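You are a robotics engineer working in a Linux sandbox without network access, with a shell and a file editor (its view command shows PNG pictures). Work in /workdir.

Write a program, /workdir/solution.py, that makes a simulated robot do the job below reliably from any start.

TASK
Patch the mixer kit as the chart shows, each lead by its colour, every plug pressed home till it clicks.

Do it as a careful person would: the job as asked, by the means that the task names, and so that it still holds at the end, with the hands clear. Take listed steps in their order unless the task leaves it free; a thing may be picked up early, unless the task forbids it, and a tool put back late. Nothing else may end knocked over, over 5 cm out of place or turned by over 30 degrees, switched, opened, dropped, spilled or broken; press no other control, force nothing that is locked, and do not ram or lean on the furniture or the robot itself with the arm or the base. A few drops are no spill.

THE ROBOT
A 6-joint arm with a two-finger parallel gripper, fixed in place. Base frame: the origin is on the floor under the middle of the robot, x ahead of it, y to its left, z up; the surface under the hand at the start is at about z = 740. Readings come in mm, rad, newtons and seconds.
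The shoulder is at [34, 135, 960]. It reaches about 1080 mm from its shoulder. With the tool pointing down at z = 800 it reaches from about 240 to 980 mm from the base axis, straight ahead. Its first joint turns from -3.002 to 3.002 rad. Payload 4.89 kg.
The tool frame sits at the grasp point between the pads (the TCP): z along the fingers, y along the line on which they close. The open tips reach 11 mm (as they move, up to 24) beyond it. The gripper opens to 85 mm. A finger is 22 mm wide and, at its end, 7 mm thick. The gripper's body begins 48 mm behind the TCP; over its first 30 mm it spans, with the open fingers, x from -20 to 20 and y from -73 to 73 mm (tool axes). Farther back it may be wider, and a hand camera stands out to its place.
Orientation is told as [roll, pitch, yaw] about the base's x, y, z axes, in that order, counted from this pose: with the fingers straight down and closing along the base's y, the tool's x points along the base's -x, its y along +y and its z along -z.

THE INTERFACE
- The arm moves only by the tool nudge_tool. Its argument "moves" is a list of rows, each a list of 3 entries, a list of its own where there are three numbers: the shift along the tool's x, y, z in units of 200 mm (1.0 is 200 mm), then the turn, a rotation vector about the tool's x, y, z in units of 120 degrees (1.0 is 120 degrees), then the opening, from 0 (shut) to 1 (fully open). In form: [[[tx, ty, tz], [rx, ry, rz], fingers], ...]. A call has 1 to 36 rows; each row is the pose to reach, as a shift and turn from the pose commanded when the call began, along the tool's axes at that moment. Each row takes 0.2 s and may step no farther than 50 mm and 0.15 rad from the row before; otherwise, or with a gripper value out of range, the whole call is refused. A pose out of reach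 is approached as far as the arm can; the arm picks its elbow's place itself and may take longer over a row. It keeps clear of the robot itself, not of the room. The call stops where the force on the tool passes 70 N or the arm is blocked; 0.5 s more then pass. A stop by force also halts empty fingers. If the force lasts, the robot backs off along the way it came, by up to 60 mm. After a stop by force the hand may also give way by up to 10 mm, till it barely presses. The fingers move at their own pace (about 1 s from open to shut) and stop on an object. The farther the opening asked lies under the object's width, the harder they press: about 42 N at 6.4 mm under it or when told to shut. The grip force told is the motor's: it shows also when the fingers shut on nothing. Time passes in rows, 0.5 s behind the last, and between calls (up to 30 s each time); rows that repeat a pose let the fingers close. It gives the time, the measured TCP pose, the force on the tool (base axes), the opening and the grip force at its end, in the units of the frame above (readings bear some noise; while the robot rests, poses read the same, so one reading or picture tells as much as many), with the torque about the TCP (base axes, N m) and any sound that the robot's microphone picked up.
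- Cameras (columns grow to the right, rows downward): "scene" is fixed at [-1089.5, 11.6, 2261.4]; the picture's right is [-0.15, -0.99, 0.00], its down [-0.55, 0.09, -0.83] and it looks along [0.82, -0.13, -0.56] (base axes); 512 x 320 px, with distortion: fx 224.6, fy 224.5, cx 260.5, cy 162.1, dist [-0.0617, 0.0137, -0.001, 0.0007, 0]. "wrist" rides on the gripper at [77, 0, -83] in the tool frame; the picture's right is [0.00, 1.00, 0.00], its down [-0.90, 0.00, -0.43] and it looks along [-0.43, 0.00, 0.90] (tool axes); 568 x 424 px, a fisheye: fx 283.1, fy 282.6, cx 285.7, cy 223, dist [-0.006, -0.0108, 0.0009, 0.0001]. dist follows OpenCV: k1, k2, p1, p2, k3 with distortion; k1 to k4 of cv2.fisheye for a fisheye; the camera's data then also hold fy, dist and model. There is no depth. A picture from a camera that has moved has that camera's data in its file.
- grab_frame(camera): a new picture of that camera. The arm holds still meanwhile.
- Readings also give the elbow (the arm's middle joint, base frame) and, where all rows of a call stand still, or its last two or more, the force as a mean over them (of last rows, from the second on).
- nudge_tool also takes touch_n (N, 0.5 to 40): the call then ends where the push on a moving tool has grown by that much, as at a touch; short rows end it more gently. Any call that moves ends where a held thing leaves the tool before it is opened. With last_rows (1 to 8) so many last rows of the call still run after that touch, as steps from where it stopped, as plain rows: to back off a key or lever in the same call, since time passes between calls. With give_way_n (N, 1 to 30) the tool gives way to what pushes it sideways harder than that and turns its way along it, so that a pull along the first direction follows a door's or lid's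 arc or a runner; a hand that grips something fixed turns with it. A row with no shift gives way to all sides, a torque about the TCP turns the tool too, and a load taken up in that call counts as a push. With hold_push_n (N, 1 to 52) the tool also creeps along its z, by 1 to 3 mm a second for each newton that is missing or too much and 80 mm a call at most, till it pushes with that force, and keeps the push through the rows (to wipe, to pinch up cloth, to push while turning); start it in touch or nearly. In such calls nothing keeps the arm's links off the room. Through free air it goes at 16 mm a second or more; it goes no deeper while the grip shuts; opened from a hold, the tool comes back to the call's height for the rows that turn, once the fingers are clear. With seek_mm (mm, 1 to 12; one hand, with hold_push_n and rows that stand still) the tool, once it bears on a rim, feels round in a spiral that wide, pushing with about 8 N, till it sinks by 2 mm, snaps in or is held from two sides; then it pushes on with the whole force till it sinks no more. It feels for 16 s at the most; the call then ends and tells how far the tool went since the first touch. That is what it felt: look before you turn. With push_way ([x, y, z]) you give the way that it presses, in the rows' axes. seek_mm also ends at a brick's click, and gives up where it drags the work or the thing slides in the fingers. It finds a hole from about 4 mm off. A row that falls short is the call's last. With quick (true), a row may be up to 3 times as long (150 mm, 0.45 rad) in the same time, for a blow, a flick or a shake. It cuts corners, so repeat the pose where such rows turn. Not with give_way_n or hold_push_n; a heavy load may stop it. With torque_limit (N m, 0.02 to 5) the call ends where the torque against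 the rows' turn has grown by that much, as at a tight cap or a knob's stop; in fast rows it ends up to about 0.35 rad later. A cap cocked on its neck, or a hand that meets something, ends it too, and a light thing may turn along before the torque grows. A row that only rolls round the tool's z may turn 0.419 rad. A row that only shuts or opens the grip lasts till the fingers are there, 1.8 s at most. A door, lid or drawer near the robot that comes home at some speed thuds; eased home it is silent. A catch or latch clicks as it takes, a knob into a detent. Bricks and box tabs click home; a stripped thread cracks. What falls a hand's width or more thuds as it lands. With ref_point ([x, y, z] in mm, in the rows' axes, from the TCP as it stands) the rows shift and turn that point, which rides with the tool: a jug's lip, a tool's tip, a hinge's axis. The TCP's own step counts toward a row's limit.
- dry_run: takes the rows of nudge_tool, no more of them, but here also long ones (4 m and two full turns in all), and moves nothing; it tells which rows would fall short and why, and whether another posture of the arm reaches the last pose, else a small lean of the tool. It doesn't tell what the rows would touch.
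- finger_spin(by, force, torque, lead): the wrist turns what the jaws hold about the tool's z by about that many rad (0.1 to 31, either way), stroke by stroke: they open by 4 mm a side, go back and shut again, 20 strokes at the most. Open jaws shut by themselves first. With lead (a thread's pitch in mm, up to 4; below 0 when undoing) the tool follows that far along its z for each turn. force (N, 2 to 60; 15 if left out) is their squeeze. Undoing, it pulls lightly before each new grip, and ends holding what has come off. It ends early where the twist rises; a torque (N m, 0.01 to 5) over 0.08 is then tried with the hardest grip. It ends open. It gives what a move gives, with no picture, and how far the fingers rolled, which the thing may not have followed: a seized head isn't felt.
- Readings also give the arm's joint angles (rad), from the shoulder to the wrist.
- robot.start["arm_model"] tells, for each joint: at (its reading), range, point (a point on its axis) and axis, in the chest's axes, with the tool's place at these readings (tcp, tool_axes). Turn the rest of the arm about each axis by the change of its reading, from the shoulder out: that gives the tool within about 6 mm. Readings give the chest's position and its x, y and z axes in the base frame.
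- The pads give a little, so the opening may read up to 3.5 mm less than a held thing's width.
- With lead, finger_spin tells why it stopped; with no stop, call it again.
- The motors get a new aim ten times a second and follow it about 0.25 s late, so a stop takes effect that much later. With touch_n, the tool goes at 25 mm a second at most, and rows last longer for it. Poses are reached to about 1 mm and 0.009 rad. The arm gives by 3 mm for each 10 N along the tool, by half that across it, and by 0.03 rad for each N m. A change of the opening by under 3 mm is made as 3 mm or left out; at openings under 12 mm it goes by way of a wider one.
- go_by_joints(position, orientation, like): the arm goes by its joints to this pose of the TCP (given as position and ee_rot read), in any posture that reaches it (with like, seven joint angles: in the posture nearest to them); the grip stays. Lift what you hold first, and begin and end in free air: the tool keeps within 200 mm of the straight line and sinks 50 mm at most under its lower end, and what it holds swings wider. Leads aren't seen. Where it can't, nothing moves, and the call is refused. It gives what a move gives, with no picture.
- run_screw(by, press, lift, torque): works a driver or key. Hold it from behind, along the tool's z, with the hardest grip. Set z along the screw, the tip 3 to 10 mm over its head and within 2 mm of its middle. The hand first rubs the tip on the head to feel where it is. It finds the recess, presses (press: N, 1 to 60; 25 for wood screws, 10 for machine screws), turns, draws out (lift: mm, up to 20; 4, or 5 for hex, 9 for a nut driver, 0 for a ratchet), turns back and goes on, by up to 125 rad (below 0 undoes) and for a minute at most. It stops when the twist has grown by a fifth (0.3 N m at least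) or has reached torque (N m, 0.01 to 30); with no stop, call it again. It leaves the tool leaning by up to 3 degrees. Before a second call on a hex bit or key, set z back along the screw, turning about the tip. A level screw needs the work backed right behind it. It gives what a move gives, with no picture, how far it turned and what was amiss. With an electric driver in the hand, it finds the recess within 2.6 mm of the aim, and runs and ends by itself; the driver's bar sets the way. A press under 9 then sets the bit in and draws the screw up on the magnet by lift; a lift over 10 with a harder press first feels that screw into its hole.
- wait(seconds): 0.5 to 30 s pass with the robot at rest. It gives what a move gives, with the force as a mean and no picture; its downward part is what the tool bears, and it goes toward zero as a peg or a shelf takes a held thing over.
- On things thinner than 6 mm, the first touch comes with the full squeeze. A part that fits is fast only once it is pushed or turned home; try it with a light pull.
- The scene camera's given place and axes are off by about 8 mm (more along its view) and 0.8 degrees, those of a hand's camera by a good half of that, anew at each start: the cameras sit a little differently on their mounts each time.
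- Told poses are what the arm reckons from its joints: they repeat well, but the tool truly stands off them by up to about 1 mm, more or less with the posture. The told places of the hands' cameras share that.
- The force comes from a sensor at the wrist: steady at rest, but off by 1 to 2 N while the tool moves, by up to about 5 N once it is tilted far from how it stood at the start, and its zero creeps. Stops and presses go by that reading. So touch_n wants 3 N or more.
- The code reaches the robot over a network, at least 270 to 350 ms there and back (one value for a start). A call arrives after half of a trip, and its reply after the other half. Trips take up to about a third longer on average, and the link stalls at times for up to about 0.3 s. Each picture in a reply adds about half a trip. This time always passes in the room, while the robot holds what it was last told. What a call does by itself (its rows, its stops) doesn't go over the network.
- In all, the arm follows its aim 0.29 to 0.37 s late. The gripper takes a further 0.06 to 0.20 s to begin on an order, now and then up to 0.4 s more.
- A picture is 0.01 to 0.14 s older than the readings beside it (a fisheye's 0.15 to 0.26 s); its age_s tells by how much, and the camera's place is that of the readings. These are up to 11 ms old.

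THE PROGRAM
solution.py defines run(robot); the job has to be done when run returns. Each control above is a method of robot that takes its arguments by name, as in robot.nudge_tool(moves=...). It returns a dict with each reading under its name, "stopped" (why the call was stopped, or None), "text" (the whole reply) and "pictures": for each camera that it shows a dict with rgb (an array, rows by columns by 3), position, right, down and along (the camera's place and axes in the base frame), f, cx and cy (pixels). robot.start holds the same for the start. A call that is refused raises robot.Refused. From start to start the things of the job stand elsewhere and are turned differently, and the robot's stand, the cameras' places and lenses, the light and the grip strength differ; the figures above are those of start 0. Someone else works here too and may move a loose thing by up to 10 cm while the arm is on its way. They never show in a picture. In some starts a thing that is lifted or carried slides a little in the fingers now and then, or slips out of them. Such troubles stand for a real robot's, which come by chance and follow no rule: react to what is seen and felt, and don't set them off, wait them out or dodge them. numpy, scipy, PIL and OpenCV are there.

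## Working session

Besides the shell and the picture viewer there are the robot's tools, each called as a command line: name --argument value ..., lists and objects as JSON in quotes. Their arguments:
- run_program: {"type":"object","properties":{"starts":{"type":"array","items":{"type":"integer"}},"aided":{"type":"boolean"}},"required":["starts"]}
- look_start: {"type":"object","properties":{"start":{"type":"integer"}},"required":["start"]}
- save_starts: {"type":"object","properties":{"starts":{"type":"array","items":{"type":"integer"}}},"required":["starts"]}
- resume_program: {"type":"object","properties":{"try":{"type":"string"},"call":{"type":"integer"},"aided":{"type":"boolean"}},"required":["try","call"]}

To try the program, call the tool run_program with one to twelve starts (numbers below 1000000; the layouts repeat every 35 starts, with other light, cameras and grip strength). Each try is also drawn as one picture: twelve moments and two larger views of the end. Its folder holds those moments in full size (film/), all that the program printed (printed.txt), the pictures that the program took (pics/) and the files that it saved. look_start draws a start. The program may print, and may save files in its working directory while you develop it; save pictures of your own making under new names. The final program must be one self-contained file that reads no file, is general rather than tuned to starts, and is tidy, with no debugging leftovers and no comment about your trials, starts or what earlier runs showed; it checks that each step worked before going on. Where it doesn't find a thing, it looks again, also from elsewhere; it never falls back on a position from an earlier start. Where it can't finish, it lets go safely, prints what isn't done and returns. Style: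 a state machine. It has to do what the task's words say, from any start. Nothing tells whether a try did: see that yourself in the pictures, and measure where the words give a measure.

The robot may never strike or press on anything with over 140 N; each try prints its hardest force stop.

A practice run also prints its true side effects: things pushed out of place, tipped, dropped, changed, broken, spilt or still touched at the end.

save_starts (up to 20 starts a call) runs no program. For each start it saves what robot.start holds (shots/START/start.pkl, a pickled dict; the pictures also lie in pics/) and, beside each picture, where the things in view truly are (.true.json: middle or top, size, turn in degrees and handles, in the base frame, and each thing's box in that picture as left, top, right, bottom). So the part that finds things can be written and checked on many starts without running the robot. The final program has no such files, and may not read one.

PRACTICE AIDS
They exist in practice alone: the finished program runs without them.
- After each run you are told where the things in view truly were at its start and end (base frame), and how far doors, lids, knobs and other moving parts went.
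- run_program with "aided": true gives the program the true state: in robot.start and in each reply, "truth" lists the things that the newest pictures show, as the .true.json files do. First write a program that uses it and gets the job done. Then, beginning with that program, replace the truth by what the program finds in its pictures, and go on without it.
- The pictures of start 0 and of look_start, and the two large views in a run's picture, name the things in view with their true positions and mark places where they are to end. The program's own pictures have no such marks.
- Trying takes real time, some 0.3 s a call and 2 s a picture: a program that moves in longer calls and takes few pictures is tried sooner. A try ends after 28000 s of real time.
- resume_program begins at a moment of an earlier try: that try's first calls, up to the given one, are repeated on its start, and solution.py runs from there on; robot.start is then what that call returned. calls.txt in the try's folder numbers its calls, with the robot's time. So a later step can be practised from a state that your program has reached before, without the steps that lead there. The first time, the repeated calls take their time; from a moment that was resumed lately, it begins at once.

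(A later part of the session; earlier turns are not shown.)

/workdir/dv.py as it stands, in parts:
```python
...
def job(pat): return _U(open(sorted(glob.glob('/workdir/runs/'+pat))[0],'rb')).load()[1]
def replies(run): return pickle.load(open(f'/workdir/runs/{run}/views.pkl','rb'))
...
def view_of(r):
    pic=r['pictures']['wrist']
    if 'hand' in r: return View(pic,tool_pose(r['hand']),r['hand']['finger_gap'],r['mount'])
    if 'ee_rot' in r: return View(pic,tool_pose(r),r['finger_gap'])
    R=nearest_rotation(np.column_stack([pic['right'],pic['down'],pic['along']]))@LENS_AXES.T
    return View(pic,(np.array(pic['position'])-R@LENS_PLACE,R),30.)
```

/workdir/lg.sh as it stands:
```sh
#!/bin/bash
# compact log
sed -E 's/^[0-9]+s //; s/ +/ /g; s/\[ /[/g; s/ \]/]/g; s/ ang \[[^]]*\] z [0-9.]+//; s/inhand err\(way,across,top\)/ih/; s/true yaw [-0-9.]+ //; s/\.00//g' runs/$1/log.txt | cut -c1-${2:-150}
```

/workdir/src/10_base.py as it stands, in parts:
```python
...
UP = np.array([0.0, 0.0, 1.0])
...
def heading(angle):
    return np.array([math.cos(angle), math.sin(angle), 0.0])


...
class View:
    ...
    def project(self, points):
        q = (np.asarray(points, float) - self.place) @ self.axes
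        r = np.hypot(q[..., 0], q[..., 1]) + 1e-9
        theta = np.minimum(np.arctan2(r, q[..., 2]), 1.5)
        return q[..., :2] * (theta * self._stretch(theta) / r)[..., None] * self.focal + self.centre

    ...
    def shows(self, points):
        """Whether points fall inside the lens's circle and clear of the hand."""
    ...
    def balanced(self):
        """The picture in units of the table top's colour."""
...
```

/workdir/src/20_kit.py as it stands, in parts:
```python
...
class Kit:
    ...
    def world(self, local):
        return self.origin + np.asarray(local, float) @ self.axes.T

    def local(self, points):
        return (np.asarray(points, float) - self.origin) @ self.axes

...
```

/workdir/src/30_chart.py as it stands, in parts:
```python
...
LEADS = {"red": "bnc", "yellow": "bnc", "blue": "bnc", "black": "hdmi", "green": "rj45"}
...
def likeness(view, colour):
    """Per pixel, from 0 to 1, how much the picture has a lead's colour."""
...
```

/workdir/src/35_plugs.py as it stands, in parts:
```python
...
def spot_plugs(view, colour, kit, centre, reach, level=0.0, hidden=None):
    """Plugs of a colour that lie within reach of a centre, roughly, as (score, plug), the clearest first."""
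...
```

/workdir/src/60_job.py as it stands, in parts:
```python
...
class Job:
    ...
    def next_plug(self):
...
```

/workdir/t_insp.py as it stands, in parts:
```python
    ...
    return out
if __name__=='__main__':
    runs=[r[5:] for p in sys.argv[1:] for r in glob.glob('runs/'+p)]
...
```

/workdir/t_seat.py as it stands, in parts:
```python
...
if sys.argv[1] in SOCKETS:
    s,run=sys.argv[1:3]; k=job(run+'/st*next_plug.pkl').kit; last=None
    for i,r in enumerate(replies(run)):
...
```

```bash
cd /workdir && cat src/35_plugs.py; cat dv.py; ./lg.sh 034_start32 170 | awk '/===== black/{c++} c>=1' | head -30
```

```text
# ---------------------------------------------------------------- plugs

# Plug frame: origin in the middle of the body's front face, x toward the nose, y along the body's width.
BODY_LENGTH, BOOT_LENGTH, CABLE = 28.0, 12.0, 4.2
SHAPES = {
    "bnc": {"width": 14.0, "height": 14.0, "nose": 10.0, "colour_ends": -12.0},
    "hdmi": {"width": 20.0, "height": 12.0, "nose": 9.0, "colour_ends": 0.0},
    "rj45": {"width": 15.0, "height": 13.0, "nose": 13.0, "colour_ends": 0.0},
}


def ring(x, radius):
    a = np.arange(16) * math.pi / 8
    return np.column_stack([np.full(16, x), radius * np.cos(a), radius * np.sin(a)])


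def coloured_parts(kind):
    """Corner points of the plug's coloured convex parts: its body and its boot."""
    shape = SHAPES[kind]
    if kind == "bnc":
        body = np.vstack([ring(x, shape["width"] / 2) for x in (shape["colour_ends"], -BODY_LENGTH)])
    else:
        half = np.array([BODY_LENGTH, shape["width"], shape["height"]]) / 2
        signs = np.array([[x, y, z] for x in (-1, 1) for y in (-1, 1) for z in (-1, 1)])
        body = np.vstack([signs * (half - 1.0 + np.eye(3)[k]) for k in range(3)]) - [half[0], 0, 0]
    return body, np.vstack([ring(-BODY_LENGTH, 4.4), ring(-BODY_LENGTH - BOOT_LENGTH, 2.4)])


class Plug:
    def __init__(self, colour, face, angles):
        """angles: bearing of the nose, its dip under the level, and the roll about the plug's length."""
        self.colour, self.kind = colour, LEADS[colour]
        self.shape = SHAPES[self.kind]
        self.face, self.angles = np.array(face, float), np.array(angles, float)
        self.axes = turn(UP * angles[0]) @ turn([0, angles[1], 0]) @ turn([angles[2], 0, 0])
        self.way = self.axes[:, 0]
        self.middle = self.along(-BODY_LENGTH / 2)
        self.on_edge = abs(math.sin(angles[2])) > math.sqrt(0.5)
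        self.cant = wrap(4 * angles[2]) / 4
        self.breadth, self.depth = [self.shape[key] for key in ("width", "height")[::-1 if self.on_edge else 1]]

    def along(self, x):
        return self.face + np.multiply.outer(x, self.way)

    def world(self, local):
        return self.face + np.asarray(local) @ self.axes.T


def plug_stencils(kind):
    """Weights that score a plan of a colour (1 mm a pixel) for a plug, at each of 36 bearings."""
    shape = SHAPES[kind]
    half, front = shape["width"] / 2, shape["colour_ends"]
    p = grid(np.zeros(2), np.array([1.0, 0.0]), np.array([0.0, 1.0]), 32, 32, 1.0)
    stencils = []
    for angle in np.arange(36) * math.pi / 18:
        x = p @ heading(angle)[:2] + (front - BODY_LENGTH) / 2
        y = np.abs(p @ heading(angle + math.pi / 2)[:2])
        rear = -BODY_LENGTH - x
        zones = [(0.7, (x < front - 1) & (rear < -1) & (y < half - 1)),
                 (0.3, (rear > 0) & (rear < 16) & (y < 3.5 - 0.14 * rear)),
                 (-0.35, (x > front + 2.5) & (x < front + 11) & (y < half)),
                 (-0.35, (x < front) & (rear < 0) & (y > half + 2) & (y < half + 5)),
                 (-0.3, (rear > 3.5) & (rear < 14) & (y > 6) & (y < half + 4))]
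        stencils.append(sum(weight * zone / zone.sum() for weight, zone in zones).astype(np.float32))
    return stencils


STENCILS = {kind: plug_stencils(kind) for kind in SHAPES}


def spot_plugs(view, colour, kit, centre, reach, level=0.0, hidden=None):
    """Plugs of a colour that lie within reach of a centre, roughly, as (score, plug), the clearest first."""
    shape = SHAPES[LEADS[colour]]
    points = grid(at_height(centre, kit.table + level + shape["height"] / 2), kit.u, kit.v, reach, reach, 1.0)
    image = likeness(view, colour)
    if hidden is not None:
        image = np.where(hidden, np.float32(0), image)
    seen = view.shows(points)
    plan = view.sample(points, image) * seen
    depth = cv2.distanceTransform((plan > 0.5).astype(np.uint8), cv2.DIST_L2, 5)
    cores = (depth > 4.6) & (depth == ndimage.maximum_filter(depth, 7)) & (ndimage.maximum_filter(depth, 21) < 19)
    padded = np.pad(plan, 42)
    found = []
    for row, col in np.argwhere(cores):
        window = padded[row:row + 85, col:col + 85]
        scores = np.array([cv2.matchTemplate(window, stencil, cv2.TM_CCORR) for stencil in STENCILS[LEADS[colour]]])
        k, down, right = np.unravel_index(scores.argmax(), scores.shape)
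        yaw = kit.pose[3] + k * math.pi / 18
        middle = points[row, col] + (right - 10) * kit.u + (down - 10) * kit.v
        plug = Plug(colour, middle + heading(yaw) * (BODY_LENGTH - shape["colour_ends"]) / 2, [yaw, 0, 0])
        if scores.max() > 0.55 and view.shows(plug.along(np.array([-42.0, 4.0]))).all():
            found.append((float(scores.max()), plug))
    return distinct(found)


def distinct(found):
    kept = []
    for score, plug in sorted(found, key=lambda item: -item[0]):
        if all(np.linalg.norm(plug.along(-18.0) - other.along(-18.0)) > 12 for _, other in kept):
            kept.append((score, plug))
    return kept


def outline_marks(view, image, plug, reach):
    """Points on the plug's outline (plug frame), the outline's normals, and the pixels where the colour ends."""
    parts = coloured_parts(plug.kind)
    hulls = [view.project(plug.world(part)).astype(np.float32) for part in parts]
    points, normals = [], []
    for part, pixels, other in zip(parts, hulls, hulls[::-1]):
        order, cover = cv2.convexHull(pixels, returnPoints=False).ravel(), cv2.convexHull(other)
        lengths = np.linalg.norm(pixels[np.roll(order, -1)] - pixels[order], axis=1)
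        ends = np.cumsum(lengths)
        for s in np.arange(0.5, ends[-1], max(2.0, ends[-1] / 60)):
            i = np.searchsorted(ends, s)
            a, b, t = order[i], order[(i + 1) % len(order)], 1 - (ends[i] - s) / lengths[i]
            pixel, edge = pixels[a] + t * (pixels[b] - pixels[a]), (pixels[b] - pixels[a]) / lengths[i]
            point = part[a] + t * (part[b] - part[a])
            if point[0] > 0.5 - BODY_LENGTH - BOOT_LENGTH and cv2.pointPolygonTest(cover, pixel.tolist(), True) < -1.5:
                points.append(point)
                normals.append([edge[1], -edge[0]])
    points, normals = np.array(points), np.array(normals)
    steps = np.arange(-reach - 2, reach + 2.1, 0.5)
    start = view.project(plug.world(points))
    lines = (start[:, None] + steps[None, :, None] * normals[:, None]).astype(np.float32)
    profile = cv2.remap(image, lines[..., 0], lines[..., 1], cv2.INTER_LINEAR)
    fall = profile[:, :-8] - profile[:, 8:]
    best = np.argmax(fall * (1 - 0.3 * np.abs(steps[4:-4]) / reach), axis=1)
    near = np.take_along_axis(profile, best[:, None] + np.arange(9), axis=1)
    drop = np.maximum(near[:, :-1] - near[:, 1:], 0) + 1e-6
    offset = steps[best] + drop @ (0.25 + 0.5 * np.arange(8)) / drop.sum(axis=1)
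    good = (fall[np.arange(len(best)), best] > 0.45) & view.shows(plug.world(points))
    return points[good], normals[good], (start + offset[:, None] * normals)[good], len(points)


def fit_plug(views, plug, firmness):
    """Fit a plug's outline to pictures; firmness weighs its height and dip against change.

    Returns the plug and the share of its outline that the pictures bear out."""
    images = [likeness(view, plug.colour) for view in views]
    first = plug
    weights = np.array([0.02, 0.02, firmness, 0.5, 30 * firmness, 2.0 if plug.kind != "bnc" else 100.0])

    def moved(x):
        trial = Plug(first.colour, np.zeros(3), first.angles + x[3:])
        return Plug(first.colour, first.along(-20.0) + x[:3] + 20 * trial.way, trial.angles)

    x = np.zeros(7)
    for reach in (9, 6, 3, 2):
        marks = [outline_marks(view, image, plug, reach) for view, image in zip(views, images)]

        def misses(x):
            trial = moved(x[:6])
            gaps = [np.sum((view.project(trial.world(points)) - pixels) * normals, axis=1) + x[6]
                    for view, (points, normals, pixels, _) in zip(views, marks)]
            return np.concatenate(gaps + [weights * x[:6], [2.0 * x[6]]])

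        fit = least_squares(misses, x, loss="soft_l1", f_scale=0.6, x_scale=[1, 1, 1, 0.05, 0.05, 0.1, 1], max_nfev=15)
        x, plug = fit.x, moved(fit.x[:6])
    return plug, np.sum(np.abs(fit.fun[:-7]) < 1.0) / sum(mark[3] for mark in marks)


def fit_any_roll(views, plug):
    """The best fit of a plug that may lie flat, canted or on its edge; flat is the likeliest."""
    plug, share = fit_plug(views, plug, 0.05)
    fits = [(share + 0.04, plug)]
    for roll in () if plug.kind == "bnc" else (-0.6, 0.6, math.pi / 2):
        rolled = Plug(plug.colour, plug.face, [*plug.angles[:2], roll])
        fits.append(fit_plug(views, rolled, 0.05)[::-1])
    note("  rolls", [(round(s, 2), round(math.degrees(p.angles[2]))) for s, p in fits])
    return max(fits, key=lambda fit: fit[0])[::-1]


def level_by_parallax(plug, view, others):
    """The plug, spotted on the table in one view, moved along that line of sight to where other views show it."""
    sight = unit(view.place - plug.middle)
    shifts = np.arange(0.0, 62.0, 2.0)[:, None] * sight / sight[2]
    spine = plug.along(np.linspace(plug.shape["colour_ends"] - 3, -BODY_LENGTH, 6))
    rim = [plug.world([[x, y, 0.0] for x in (-16.0, -24.0)]) for y in (-3.0, 3.0)]
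    points = shifts[:, None] + np.vstack([spine, *rim])
    scores = np.mean([other.sample(points, likeness(other, plug.colour)).mean(axis=1) for other in others], axis=0)
    return Plug(plug.colour, plug.face + shifts[np.argmax(scores - shifts[:, 2] / 200)], plug.angles)


def settled(plug, table):
    """A plug that was measured as all but flat on the table is flat on it."""
    level = table + plug.depth / 2
    if abs(plug.middle[2] - level) > 1.2 or abs(plug.angles[1]) > 0.045:
        return plug
    return Plug(plug.colour, at_height(plug.face, level), plug.angles * [1, 0, 1])
import pickle,glob,re,sys
for f in sorted(glob.glob('/workdir/src/*.py')): exec(compile(open(f).read(),f,'exec'))
np.set_printoptions(precision=2,suppress=True,linewidth=160)
STARTS=[0,1,2,3,4,8,11,15,18,20,30,31]
def survey(s):
    D=dict(pickle.load(open(f'/workdir/runs/009_start{s}/survey.pkl','rb')))
    return {k:view_of(r) for k,r in D.items()},D
def calib(V):
    kit=recognise_kit(V['o2'])
    if kit is None: return None
    mount=np.zeros(6); vs=[V[k] for k in ('o2','c1','c2','c3','c4')]
    for reach in (12.,3.):
        S=sight_sockets(vs,kit,reach); kit,mount,miss=fit_kit(S,kit,mount)
        for v in V.values(): v.remount(mount)
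    return kit,mount,miss,S
class _U(pickle.Unpickler):
    def persistent_load(s,i): return None if i=="ROBOT" else globals()[i]
def job(pat): return _U(open(sorted(glob.glob('/workdir/runs/'+pat))[0],'rb')).load()[1]
def replies(run): return pickle.load(open(f'/workdir/runs/{run}/views.pkl','rb'))
def zoom(view,box,sc,pts=(),col=(0,255,0)):
    x0,y0,x1,y1=box
    im=cv2.resize(view.rgb[y0:y1,x0:x1,::-1],None,fx=sc,fy=sc,interpolation=cv2.INTER_CUBIC)
    for q in (view.project(np.array(pts)) if len(pts) else []):
        cv2.circle(im,(int(round((q[0]-x0+.5)*sc-.5)),int(round((q[1]-y0+.5)*sc-.5))),1,col,-1)
    return im
def note(*a,**k): pass

def view_of(r):
    pic=r['pictures']['wrist']
    if 'hand' in r: return View(pic,tool_pose(r['hand']),r['hand']['finger_gap'],r['mount'])
    if 'ee_rot' in r: return View(pic,tool_pose(r),r['finger_gap'])
    R=nearest_rotation(np.column_stack([pic['right'],pic['down'],pic['along']]))@LENS_AXES.T
    return View(pic,(np.array(pic['position'])-R@LENS_PLACE,R),30.)
#23 c90 ===== black ENCODER
#24 c93 search [450. -110.] [[434. 152.]] [50]
#24 c93 ===== black ENCODER
#25 c96 search [450. -110.] [[434. 152.]] [62]
#25 c96 ===== black ENCODER
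#26 c99 search [450. -110.] [] []
#27 c102 search [160. 110.] [] []
#28 c105 search [160. -120.] [] []
#29 c108 search [-170. 110.] [] []
#30 c111 search [-130. -110.] [] []
#31 c114 search [-330. 60.] [] []
#31 c114 NOT FOUND | [437. 151. 6.] t90 [450. 193. 6.] t90
#31 c114 ===== black ENCODER
#32 c117 search [450. -110.] [] []
#33 c120 search [160. 110.] [] []
#34 c123 search [160. -120.] [] []
#35 c126 search [-170. 110.] [] []
#36 c129 search [-130. -110.] [] []
#37 c132 search [-330. 60.] [] []
#37 c132 NOT FOUND | [437. 151. 6.] t90 [450. 193. 6.] t90
#37 c132 ===== yellow CAMERA B
#38 c135 search [-170. 110.] [] []
#39 c138 search [-330. 60.] [] []
#40 c141 search [160. 110.] [] []
#41 c144 search [-130. -110.] [] []
#42 c147 search [160. -120.] [] []
#43 c150 search [450. -110.] [] []
#43 c150 NOT FOUND | [-137. 191. 7.] t90 [-144. 235. 7.] t90
#43 c150 ===== yellow CAMERA B
#44 c153 search [-170. 110.] [[-143. 234.]] [50]
```

```bash
cd /workdir && cat vw.py; python vw.py 034_start32 0.7 24 26 38 44 45 47; ls shots | tr '\n' ' '; cat t_plan.py | head -40
```

```text
from dv import *
# vw.py run scale idx... (1-based as in the log)
R=replies(sys.argv[1]); sc=float(sys.argv[2]); ims=[]
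for i in sys.argv[3:]:
    crop=None
    if ':' in i: i,c=i.split(':'); crop=list(map(int,c.split(',')))
    im=np.asarray(R[int(i)-1]['pictures']['wrist']['rgb'])[:,:,::-1]
    if crop: im=im[crop[1]:crop[3],crop[0]:crop[2]]
    im=cv2.resize(im,None,fx=sc,fy=sc,interpolation=cv2.INTER_CUBIC); cv2.putText(im,'#'+i,(3,16),0,0.6,(0,255,255),2); ims.append(im)
h=max(i.shape[0] for i in ims);w=max(i.shape[1] for i in ims)
ims=[cv2.copyMakeBorder(i,0,h-i.shape[0],0,w-i.shape[1],0) for i in ims]
cols=max(1,min(len(ims),1400//w))
while len(ims)%cols: ims.append(ims[0]*0)
cv2.imwrite('v/a.png',np.vstack([np.hstack(ims[i:i+cols]) for i in range(0,len(ims),cols)]))
0 1 10 11 12 13 14 15 16 17 18 19 2 20 21 22 23 24 25 26 27 28 29 3 30 31 32 33 34 4 5 6 7 8 9 from dv import *
import time, multiprocessing as mp
# offline check of the planning on a lattice of kit poses
class FakeHand:
    def __init__(s): s.gap=0; s.width=15; s.mount=np.zeros(6)
    def follow(s,poses,*a,**k): s.pose=poses[-1]; s.n=len(poses); return True
    def can_follow(s,p): return True
    def can_reach(s,p): return True
    def look(s): return True
LOG=[]
def note(*a,**k): LOG.append(a)
import dv; dv.note=note
PIC=survey(0)[1]['o2']['pictures']['wrist']
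def make(bu,bv,yaw):
    k=Kit([0,0,740,yaw]); kit=Kit([*(-(bu*k.u+bv*k.v))[:2],740,yaw])
    class R: start={'finger_gap':85,'pictures':{'wrist':PIC}}
    j=Job(R); j.kit=kit; j.room=Room(kit); j.hand=FakeHand()
    j.room.chart=Chart(*kit.world([160,215,0])[:2],yaw,740)
    j.routes={"green": ["ROUTER", "NETWORK"], "black": ["ENCODER", "PROGRAM"], "yellow": ["CAMERA B", "IN 3"], "red": ["CAMERA A", "IN 2"], "blue": ["CAMERA C", "IN 1"]}
    return j,kit
def one(a):
    j,kit=make(*a); out=[]
    for c in j.routes:
        j.colour=c; j.socket=j.routes[c][0]
        right=c in('green','black')
        p=Plug(c,kit.world([450 if right else -110,0,7]),[kit.pose[3]+(2.6 if right else 0.2),0,0])
        plan=plan_plugging(j.room,p,NO_SPHERES,j.socket)
        if plan is None: g=Grasp(p,math.radians(50)); out.append('!')
        else: g=plan[1]
        j.grasp=g; j.hand.pose=g.pose; j.hand.gap=0
        j.side=plugging_side(j.room,g,j.socket)[1]; j.mouth=kit.socket(j.socket)
        LOG.clear(); t=time.time(); j.tow(g.over(j.mouth,j.side,28)); t=time.time()-t
        l=LOG[0]
        j.room.seat(j.socket,c); first=j.socket; j.socket=j.routes[c][1]
        if l[0]!='tow': out.append(f'{c}:NOTOW'); j.room.seat(j.socket,c); continue
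        d=l[1]-kit.local(kit.socket(first)); b=bearing(d); res=''
        for D,dip,dyaw in ((135,0.35,0),(160,0.2,-0.3),(160,0.0,0.3),(200,0,0),(280,0,0)):
            p=Plug(c,at_height(kit.socket(first)+D*heading(kit.pose[3]+b),740+7+5*dip),[kit.pose[3]+b+dyaw,dip,0]); plan=plan_plugging(j.room,p,NO_SPHERES,j.socket)
            if plan is None: res+='-'; continue
            g=plan[1]; j.grasp=g; j.hand.pose=viewing_pose(p.middle,360,j.front,0.1); LOG.clear(); j.hand.gap=30
```

View /workdir/v/a.png

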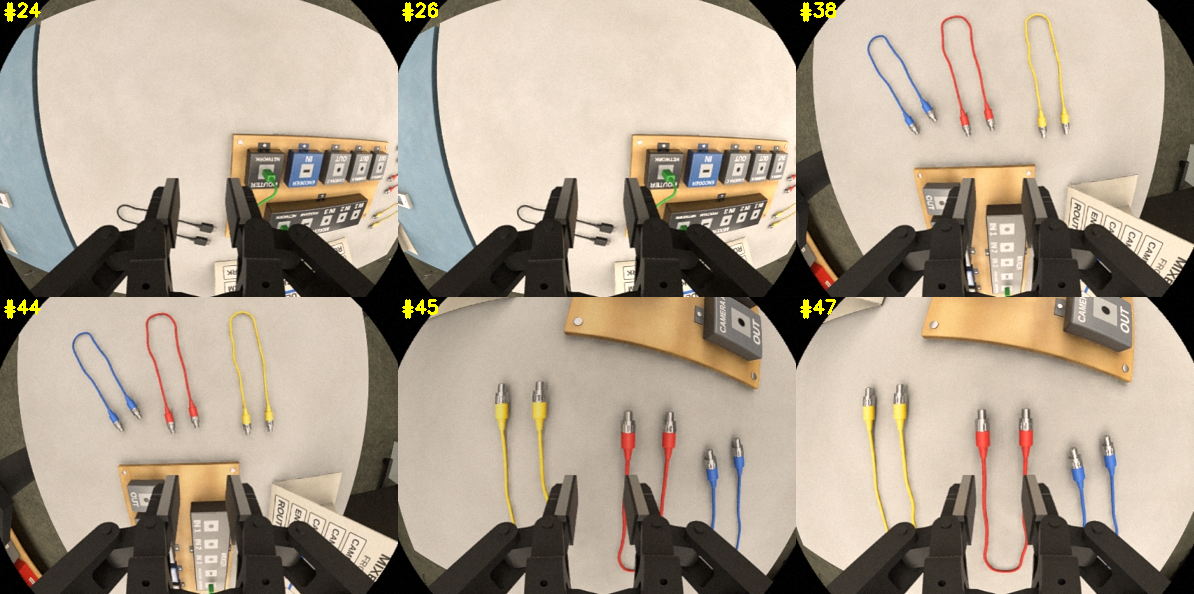

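```bash
cd /workdir && sed -n 1,60p src/20_kit.py; grep -n "def likeness" -A22 src/*.py; cat > t_y.py <<'E'
from dv import *
run=sys.argv[1]; j=job(run+'/st*next_plug.pkl'); R=replies(run); col=sys.argv[2]; ims=[]
for i in map(int,sys.argv[3:]):
    v=view_of(R[i-1]); c=j.kit.world([-170,110,0]) if col not in('black','green') else j.kit.world([500,110,0])
    print(i,[(round(s,2),j.kit.local(p.middle).round()) for s,p in spot_plugs(v,col,j.kit,c,280)])
    ims.append(np.hstack([v.rgb[:,:,::-1],np.repeat((np.clip(likeness(v,col),0,1)*255).astype(np.uint8)[...,None],3,2)])[:260])
cv2.imwrite('v/a.png',np.vstack(ims))
E
python t_y.py 034_start32 yellow 38 44 46
```

```text
# ---------------------------------------------------------------- the kit

# Kit frame: origin on the table under camera A's socket, u along the front row, v toward the mixer.
SOCKETS = {
    "CAMERA A": ("bnc", (0.0, 0.0, 40.0)),
    "CAMERA B": ("bnc", (80.0, 0.0, 40.0)),
    "CAMERA C": ("bnc", (160.0, 0.0, 40.0)),
    "ENCODER": ("hdmi", (246.0, 0.0, 40.0)),
    "ROUTER": ("rj45", (332.0, 0.0, 40.0)),
    "IN 1": ("bnc", (56.0, 123.0, 52.0)),
    "IN 2": ("bnc", (108.0, 123.0, 52.0)),
    "IN 3": ("bnc", (160.0, 123.0, 52.0)),
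    "PROGRAM": ("hdmi", (218.0, 123.0, 52.0)),
    "NETWORK": ("rj45", (276.0, 123.0, 52.0)),
}
HOLES = {"bnc": (10.0, 10.0), "hdmi": (15.5, 6.0), "rj45": (13.0, 9.5)}
PLATE_SIDE = 28.0
BOARD = (-60.0, 390.0, -60.0, 180.0, 9.0)
TABLE_GUESS = 740.0


class Kit:
    def __init__(self, pose):
        self.pose = np.array(pose, float)
        self.origin, self.table = self.pose[:3], self.pose[2]
        self.u, self.v = heading(pose[3]), heading(pose[3] + math.pi / 2)
        self.axes = np.column_stack([self.u, self.v, UP])

    def world(self, local):
        return self.origin + np.asarray(local, float) @ self.axes.T

    def local(self, points):
        return (np.asarray(points, float) - self.origin) @ self.axes

    def socket(self, name):
        return self.world(SOCKETS[name][1])

    def middle(self):
        return self.world([(BOARD[0] + BOARD[1]) / 2, (BOARD[2] + BOARD[3]) / 2, 40.0])


def board_outline(view):
    """Smallest rectangle round the wooden board in a view: middle, sides and bearing of the long side."""
    hsv = cv2.cvtColor(view.balanced(), cv2.COLOR_RGB2HSV)
    wood = (hsv[..., 0] > 22) & (hsv[..., 0] < 44) & (hsv[..., 1] > 0.3) & (hsv[..., 2] > 0.45)
    wood = ndimage.binary_opening(wood, iterations=2)
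    pixels = np.argwhere(wood)[:, ::-1]
    points = view.on_level(pixels, TABLE_GUESS + BOARD[4])
    points = points[np.linalg.norm(points[:, :2], axis=1) < 1200, :2]
    if len(points) < 150:
        return None
    cells = ((points + 1200) / 8).astype(int)
    plan = np.zeros((301, 301), bool)
    plan[cells[:, 0], cells[:, 1]] = True
    labels = ndimage.label(ndimage.binary_dilation(plan, iterations=3))[0][cells[:, 0], cells[:, 1]]
    points = points[labels == np.bincount(labels).argmax()]
    middle, (a, b), angle = cv2.minAreaRect(points.astype(np.float32))
    return at_height(middle, TABLE_GUESS), (max(a, b), min(a, b)), math.radians(angle + (90 if a < b else 0))

src/30_chart.py:12:def likeness(view, colour):
src/30_chart.py-13-    """Per pixel, from 0 to 1, how much the picture has a lead's colour."""
src/30_chart.py-14-    hue, saturation, value = cv2.split(cv2.cvtColor(view.balanced(), cv2.COLOR_RGB2HSV))
src/30_chart.py-15-    if colour == "black":
src/30_chart.py-16-        return ramp(value, 0.72, 0.38) * ramp(saturation * value, 0.2, 0.1)
src/30_chart.py-17-    middle, spread, least = HUES[colour]
src/30_chart.py-18-    off = np.abs((hue - middle + 180) % 360 - 180)
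src/30_chart.py-19-    return ramp(off, spread + 3, spread - 3) * ramp(saturation, least - 0.17, least + 0.17) * ramp(value, 0.06, 0.14)
src/30_chart.py-20-
src/30_chart.py-21-
src/30_chart.py-22-# ---------------------------------------------------------------- the chart
src/30_chart.py-23-
src/30_chart.py-24-# The card leans back; places on it are (across, up the slope) from the middle of its lower edge.
src/30_chart.py-25-CHART_SIZE, CHART_LEAN, CHART_FOOT = (420.0, 300.0), math.radians(30), 5.0
src/30_chart.py-26-CHART_ROWS = 203.0 - 44.5 * np.arange(5)
src/30_chart.py-27-BAR_HALF_LENGTH = 71.0
src/30_chart.py-28-GLYPHS = {
src/30_chart.py-29-    "A": ("..#..", ".#.#.", ".#.#.", ".#.#.", "#####", "#...#", "#...#"),
src/30_chart.py-30-    "B": ("####.", "#...#", "#...#", "####.", "#...#", "#...#", "####."),
src/30_chart.py-31-    "C": (".###.", "#...#", "#....", "#....", "#....", "#...#", ".###."),
src/30_chart.py-32-    "1": ("..#..", "###..", "..#..", "..#..", "..#..", "..#..", "#####"),
src/30_chart.py-33-    "2": (".###.", "#...#", "....#", "..##.", ".#...", "#....", "#####"),
src/30_chart.py-34-    "3": (".###.", "#...#", "....#", "..##.", "....#", "#...#", ".###."),
38 []
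44 [(0.76, array([-143.,  234.,    7.]))]
46 [(0.75, array([-144.,  234.,    7.])), (0.71, array([-137.,  191.,    7.]))]
```

View /workdir/v/a.png

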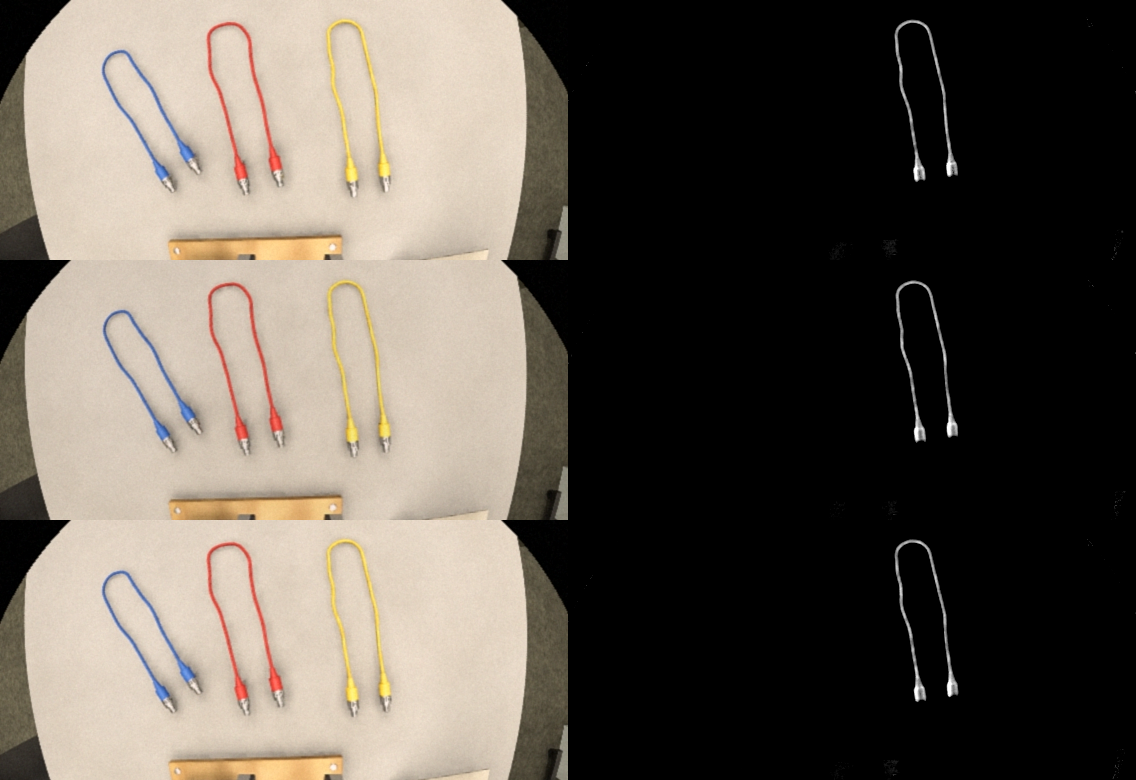

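```bash
cd /workdir && sed -n 1,12p src/30_chart.py; cat > t_col.py <<'E'
from dv import *
import multiprocessing as mp
def one(run):
    try: j=job(run+'/st*next_plug.pkl'); R=replies(run)
    except Exception as e: return None
    D={c:[] for c in LEADS}; W=[]
    for r in R[8:]:
        v=view_of(r)
        if v.gap<25: continue
        hsv=None
        for t in r.get('truth',[]):
            if t['name'].endswith('plug') and t['tilt']>85 and t['centre'][2]<750:
                c=t['name'].split()[0]; w=heading(math.radians(t['yaw']+90)); p=np.array(t['centre'])-5*w+3*UP
                if not v.shows(p) or np.linalg.norm(p-v.place)>480: continue
                if hsv is None: hsv=cv2.cvtColor(cv2.blur(v.balanced(),(3,3)),cv2.COLOR_RGB2HSV)
                q=v.project(p).round().astype(int); D[c].append(hsv[q[1],q[0]])
        if hsv is not None:
            for l in ([-45,-45,9],[40,-48,9],[200,-48,9],[375,60,9],[-45,100,9]):
                p=j.kit.world(l)
                if v.shows(p): q=v.project(p).round().astype(int); W.append(hsv[q[1],q[0]])
    f=lambda a: '%3.0f/%.2f/%.2f'%tuple(np.median(a,0))+' %.2f'%np.percentile(np.array(a)[:,1],15) if len(a) else '-'
    return run+' '+' | '.join(c[0]+' '+f(D[c]) for c in ('yellow','red','blue','green'))+' | wood '+f(W)
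if __name__=='__main__':
    runs=sorted(r[5:] for p in sys.argv[1:] for r in glob.glob('runs/'+p))
    for s in mp.Pool(4).map(one,runs):
        if s: print(s)
E
python t_col.py '034*' '033*' '031*' '029*' '028*' '027*'; nproc
```

```text
# ---------------------------------------------------------------- colours

HUES = {"red": (2.0, 16.0, 0.42), "yellow": (55.0, 11.0, 0.45), "green": (122.0, 35.0, 0.27), "blue": (218.0, 22.0, 0.42)}
LEADS = {"red": "bnc", "yellow": "bnc", "blue": "bnc", "black": "hdmi", "green": "rj45"}


def ramp(x, low, high):
    return np.clip((x - low) / (high - low), 0.0, 1.0)


def likeness(view, colour):
027_start11 y  51/0.70/1.32 0.68 | r   2/0.63/1.18 0.61 | b 221/0.63/1.14 0.61 | g 122/0.52/0.98 0.48 | wood  36/0.42/1.01 0.07
027_start15 y  56/0.55/1.11 0.48 | r   2/0.56/1.07 0.52 | b 217/0.55/1.04 0.50 | g 123/0.50/1.00 0.46 | wood  40/0.36/1.01 0.06
027_start6 y  49/0.72/1.35 0.08 | r   2/0.65/1.18 0.63 | b 221/0.63/1.14 0.61 | g 122/0.49/0.98 0.47 | wood  36/0.41/1.04 0.06
027_start8 y  55/0.57/1.22 0.48 | r   2/0.62/1.15 0.60 | b 221/0.62/1.15 0.60 | g 122/0.50/0.98 0.45 | wood  37/0.38/1.02 0.09
028_start10 y  49/0.73/1.33 0.71 | r   2/0.65/1.16 0.64 | b 221/0.62/1.16 0.60 | g 123/0.50/0.97 0.47 | wood  36/0.41/1.04 0.07
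028_start12 y  56/0.56/1.20 0.14 | r   3/0.62/1.15 0.58 | b 221/0.61/1.17 0.59 | g 121/0.50/0.99 0.46 | wood  36/0.40/1.03 0.08
028_start13 y  56/0.52/1.18 0.49 | r   2/0.60/1.15 0.59 | b 221/0.62/1.17 0.60 | g 121/0.50/0.98 0.47 | wood  37/0.38/0.98 0.07
028_start31 y  51/0.52/1.27 0.03 | r 336/0.11/1.10 0.03 | b 221/0.61/1.16 0.06 | g 123/0.49/0.97 0.46 | wood  36/0.42/1.06 0.10
028_start9 y  53/0.62/1.25 0.16 | r   2/0.63/1.16 0.56 | b 221/0.61/1.15 0.24 | g 121/0.52/0.88 0.48 | wood  36/0.41/1.03 0.07
031_start14 y  49/0.73/1.36 0.69 | r 280/0.05/1.13 0.03 | b 222/0.62/1.17 0.60 | g 121/0.48/0.97 0.47 | wood  36/0.41/1.04 0.06
031_start16 y  53/0.71/1.29 0.68 | r   2/0.64/1.17 0.63 | b 221/0.63/1.12 0.61 | g 121/0.50/0.97 0.47 | wood  36/0.42/1.03 0.09
031_start17 y  50/0.68/1.33 0.07 | r   2/0.65/1.14 0.63 | b 221/0.62/1.13 0.49 | g 122/0.51/1.00 0.48 | wood  36/0.42/1.03 0.07
031_start18 y  49/0.70/1.35 0.13 | r   2/0.63/1.17 0.60 | b 221/0.63/1.14 0.59 | g 124/0.50/0.99 0.46 | wood  35/0.40/1.05 0.12
031_start19 y  54/0.59/1.22 0.52 | r   3/0.61/1.16 0.60 | b 221/0.61/1.15 0.58 | g 121/0.49/0.98 0.47 | wood  36/0.40/1.03 0.07
031_start9 y  53/0.63/1.26 0.60 | r   2/0.63/1.15 0.42 | b 221/0.61/1.14 0.46 | g 121/0.49/0.95 0.46 | wood  36/0.41/1.04 0.11
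033_start20 y  50/0.71/1.29 0.67 | r   3/0.66/1.16 0.63 | b 222/0.62/1.16 0.61 | g 119/0.51/0.99 0.48 | wood  37/0.42/1.04 0.11
033_start21 y  54/0.62/1.22 0.04 | r   3/0.64/1.17 0.22 | b 221/0.62/1.07 0.60 | g 121/0.49/0.99 0.47 | wood  36/0.42/1.03 0.07
033_start22 y  50/0.71/1.31 0.68 | r   2/0.66/1.15 0.62 | b 221/0.64/1.12 0.53 | g 122/0.52/0.98 0.47 | wood  36/0.42/1.03 0.15
033_start23 y  51/0.67/1.29 0.03 | r   2/0.63/1.18 0.63 | b 221/0.62/1.15 0.25 | g 122/0.51/0.95 0.48 | wood  36/0.41/1.04 0.07
033_start24 y  52/0.45/1.10 0.04 | r   2/0.62/1.11 0.60 | b 220/0.60/1.09 0.59 | g 123/0.49/0.98 0.47 | wood  37/0.39/1.04 0.16
033_start25 y  51/0.68/1.31 0.67 | r   3/0.64/1.16 0.62 | b 221/0.61/1.14 0.37 | g 120/0.47/1.01 0.45 | wood  36/0.42/1.06 0.08
034_start24 y  57/0.53/1.19 0.49 | r   2/0.60/1.13 0.09 | b 220/0.60/1.10 0.59 | g 123/0.49/0.98 0.47 | wood  37/0.38/1.03 0.07
034_start26 y  59/0.66/1.15 0.63 | r   2/0.61/1.13 0.60 | b 221/0.61/1.13 0.60 | g 122/0.51/0.99 0.48 | wood  36/0.40/1.05 0.06
034_start27 y  50/0.16/1.33 0.02 | r   2/0.63/1.18 0.60 | b 221/0.62/1.16 0.58 | g 122/0.52/0.99 0.48 | wood  36/0.41/1.04 0.16
034_start28 y  53/0.64/1.28 0.19 | r   2/0.64/1.21 0.62 | b 222/0.62/1.18 0.61 | g 121/0.48/0.98 0.47 | wood  36/0.41/1.04 0.11
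034_start29 y  51/0.72/1.33 0.70 | r   2/0.65/1.15 0.63 | b 222/0.62/1.12 0.29 | g 122/0.50/0.98 0.47 | wood  36/0.41/1.01 0.08
034_start32 y  62/0.44/1.12 0.39 | r   3/0.58/1.11 0.55 | b 220/0.59/1.13 0.58 | g 121/0.48/0.99 0.44 | wood  37/0.36/1.03 0.14
034_start33 y  49/0.72/1.35 0.69 | r   2/0.63/1.16 0.62 | b 221/0.60/1.15 0.36 | g 123/0.52/0.98 0.48 | wood  35/0.41/1.03 0.15
034_start34 y  57/0.52/1.15 0.49 | r   2/0.60/1.11 0.58 | b 220/0.59/1.10 0.41 | g 122/0.50/0.98 0.46 | wood  36/0.39/1.02 0.18
2
```

```bash
cd /workdir && cat > t_col2.py <<'E'
from dv import *
import multiprocessing as mp
def one(run):
    try: j=job(run+'/st*next_plug.pkl'); R=replies(run)
    except Exception as e: return []
    out=[]; seen=0
    for r in R[8:]:
        v=view_of(r)
        if v.gap<25: continue
        for t in r.get('truth',[]):
            if t['name']=='yellow plug' and t['tilt']>85 and t['centre'][2]<750:
                w=heading(math.radians(t['yaw']+90)); best=None
                for s in (-5,5):
                    p=np.array(t['centre'])+s*w+3*UP
                    if not v.shows(p) or np.linalg.norm(p-v.place)>480: continue
                    b=v.balanced(); hsv=cv2.cvtColor(cv2.blur(b,(3,3)),cv2.COLOR_RGB2HSV); q=v.project(p).round().astype(int)
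                    h=hsv[q[1],q[0]]
                    if 40<h[0]<75 and (best is None or h[1]>best[1]): best=np.r_[h,v.rgb[q[1],q[0]],np.median(v.rgb[::9,::9].reshape(-1,3)/np.maximum(b[::9,::9].reshape(-1,3),1e-6),axis=0)]
                if best is not None and best[1]>0.2: out.append(best)
    return [(run,np.median(out,0),np.min(out,0)[1],len(out))] if out else []
if __name__=='__main__':
    runs=sorted(r[5:] for p in sys.argv[1:] for r in glob.glob('runs/'+p))
    A=sum(mp.Pool(2).map(one,runs),[])
    np.set_printoptions(precision=2)
    for a in sorted(A,key=lambda a:a[1][1]): print(a[0],'h%.0f s%.2f v%.2f'%tuple(a[1][:3]),a[1][3:6].round(),'table',a[1][6:].round(),'min %.2f'%a[2],a[3])
E
python t_col2.py '034*' '033*' '031*' '028*' '027*'
```

```text
034_start32 h62 s0.44 v1.12 [255. 243. 129.] table [230. 215. 197.] min 0.37 63
028_start13 h56 s0.52 v1.18 [248. 234. 103.] table [209. 205. 184.] min 0.46 28
034_start34 h57 s0.52 v1.15 [249. 238. 116.] table [216. 213. 207.] min 0.46 17
034_start24 h57 s0.53 v1.19 [251. 235. 122.] table [210. 215. 209.] min 0.46 9
027_start15 h56 s0.55 v1.11 [255. 255. 119.] table [229. 238. 232.] min 0.47 7
028_start12 h56 s0.57 v1.19 [254. 232.  94.] table [212. 203. 184.] min 0.45 16
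027_start8 h55 s0.57 v1.22 [248. 234. 103.] table [202. 199. 189.] min 0.47 16
033_start24 h55 s0.58 v1.16 [253. 242. 106.] table [215. 220. 215.] min 0.45 32
031_start19 h54 s0.59 v1.22 [253. 233.  94.] table [208. 204. 188.] min 0.44 13
031_start9 h53 s0.63 v1.26 [247. 223.  85.] table [195. 192. 176.] min 0.58 16
028_start9 h52 s0.64 v1.25 [246. 224.  84.] table [196. 194. 178.] min 0.53 32
034_start26 h59 s0.66 v1.15 [255. 253.  84.] table [221. 222. 209.] min 0.61 9
033_start21 h52 s0.67 v1.23 [255. 229.  77.] table [202. 199. 177.] min 0.55 13
033_start25 h51 s0.68 v1.31 [225. 197.  65.] table [178. 171. 152.] min 0.66 5
033_start23 h50 s0.68 v1.29 [250. 224.  78.] table [192. 192. 182.] min 0.62 12
034_start28 h52 s0.69 v1.29 [255. 226.  72.] table [193. 185. 164.] min 0.64 12
027_start11 h51 s0.70 v1.32 [240. 211.  71.] table [180. 176. 167.] min 0.64 20
034_start27 h50 s0.70 v1.33 [236. 206.  70.] table [173. 172. 169.] min 0.62 30
031_start17 h50 s0.70 v1.31 [234. 203.  65.] table [180. 174. 161.] min 0.64 13
031_start16 h53 s0.71 v1.29 [255. 227.  67.] table [197. 191. 172.] min 0.67 9
033_start20 h50 s0.71 v1.29 [246. 196.  52.] table [191. 173. 147.] min 0.59 19
033_start22 h50 s0.71 v1.31 [238. 206.  65.] table [184. 180. 171.] min 0.67 16
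031_start18 h49 s0.71 v1.35 [246. 220.  74.] table [179. 182. 183.] min 0.67 20
028_start31 h50 s0.72 v1.28 [255. 222.  70.] table [196. 192. 187.] min 0.69 18
034_start33 h49 s0.72 v1.35 [244. 221.  72.] table [178. 184. 183.] min 0.66 15
034_start29 h51 s0.72 v1.33 [251. 215.  63.] table [188. 182. 167.] min 0.69 9
031_start14 h49 s0.73 v1.36 [238. 200.  60.] table [176. 169. 157.] min 0.66 13
027_start6 h49 s0.73 v1.34 [237. 206.  64.] table [180. 181. 172.] min 0.69 13
028_start10 h49 s0.73 v1.33 [243. 205.  66.] table [184. 178. 176.] min 0.71 9
```

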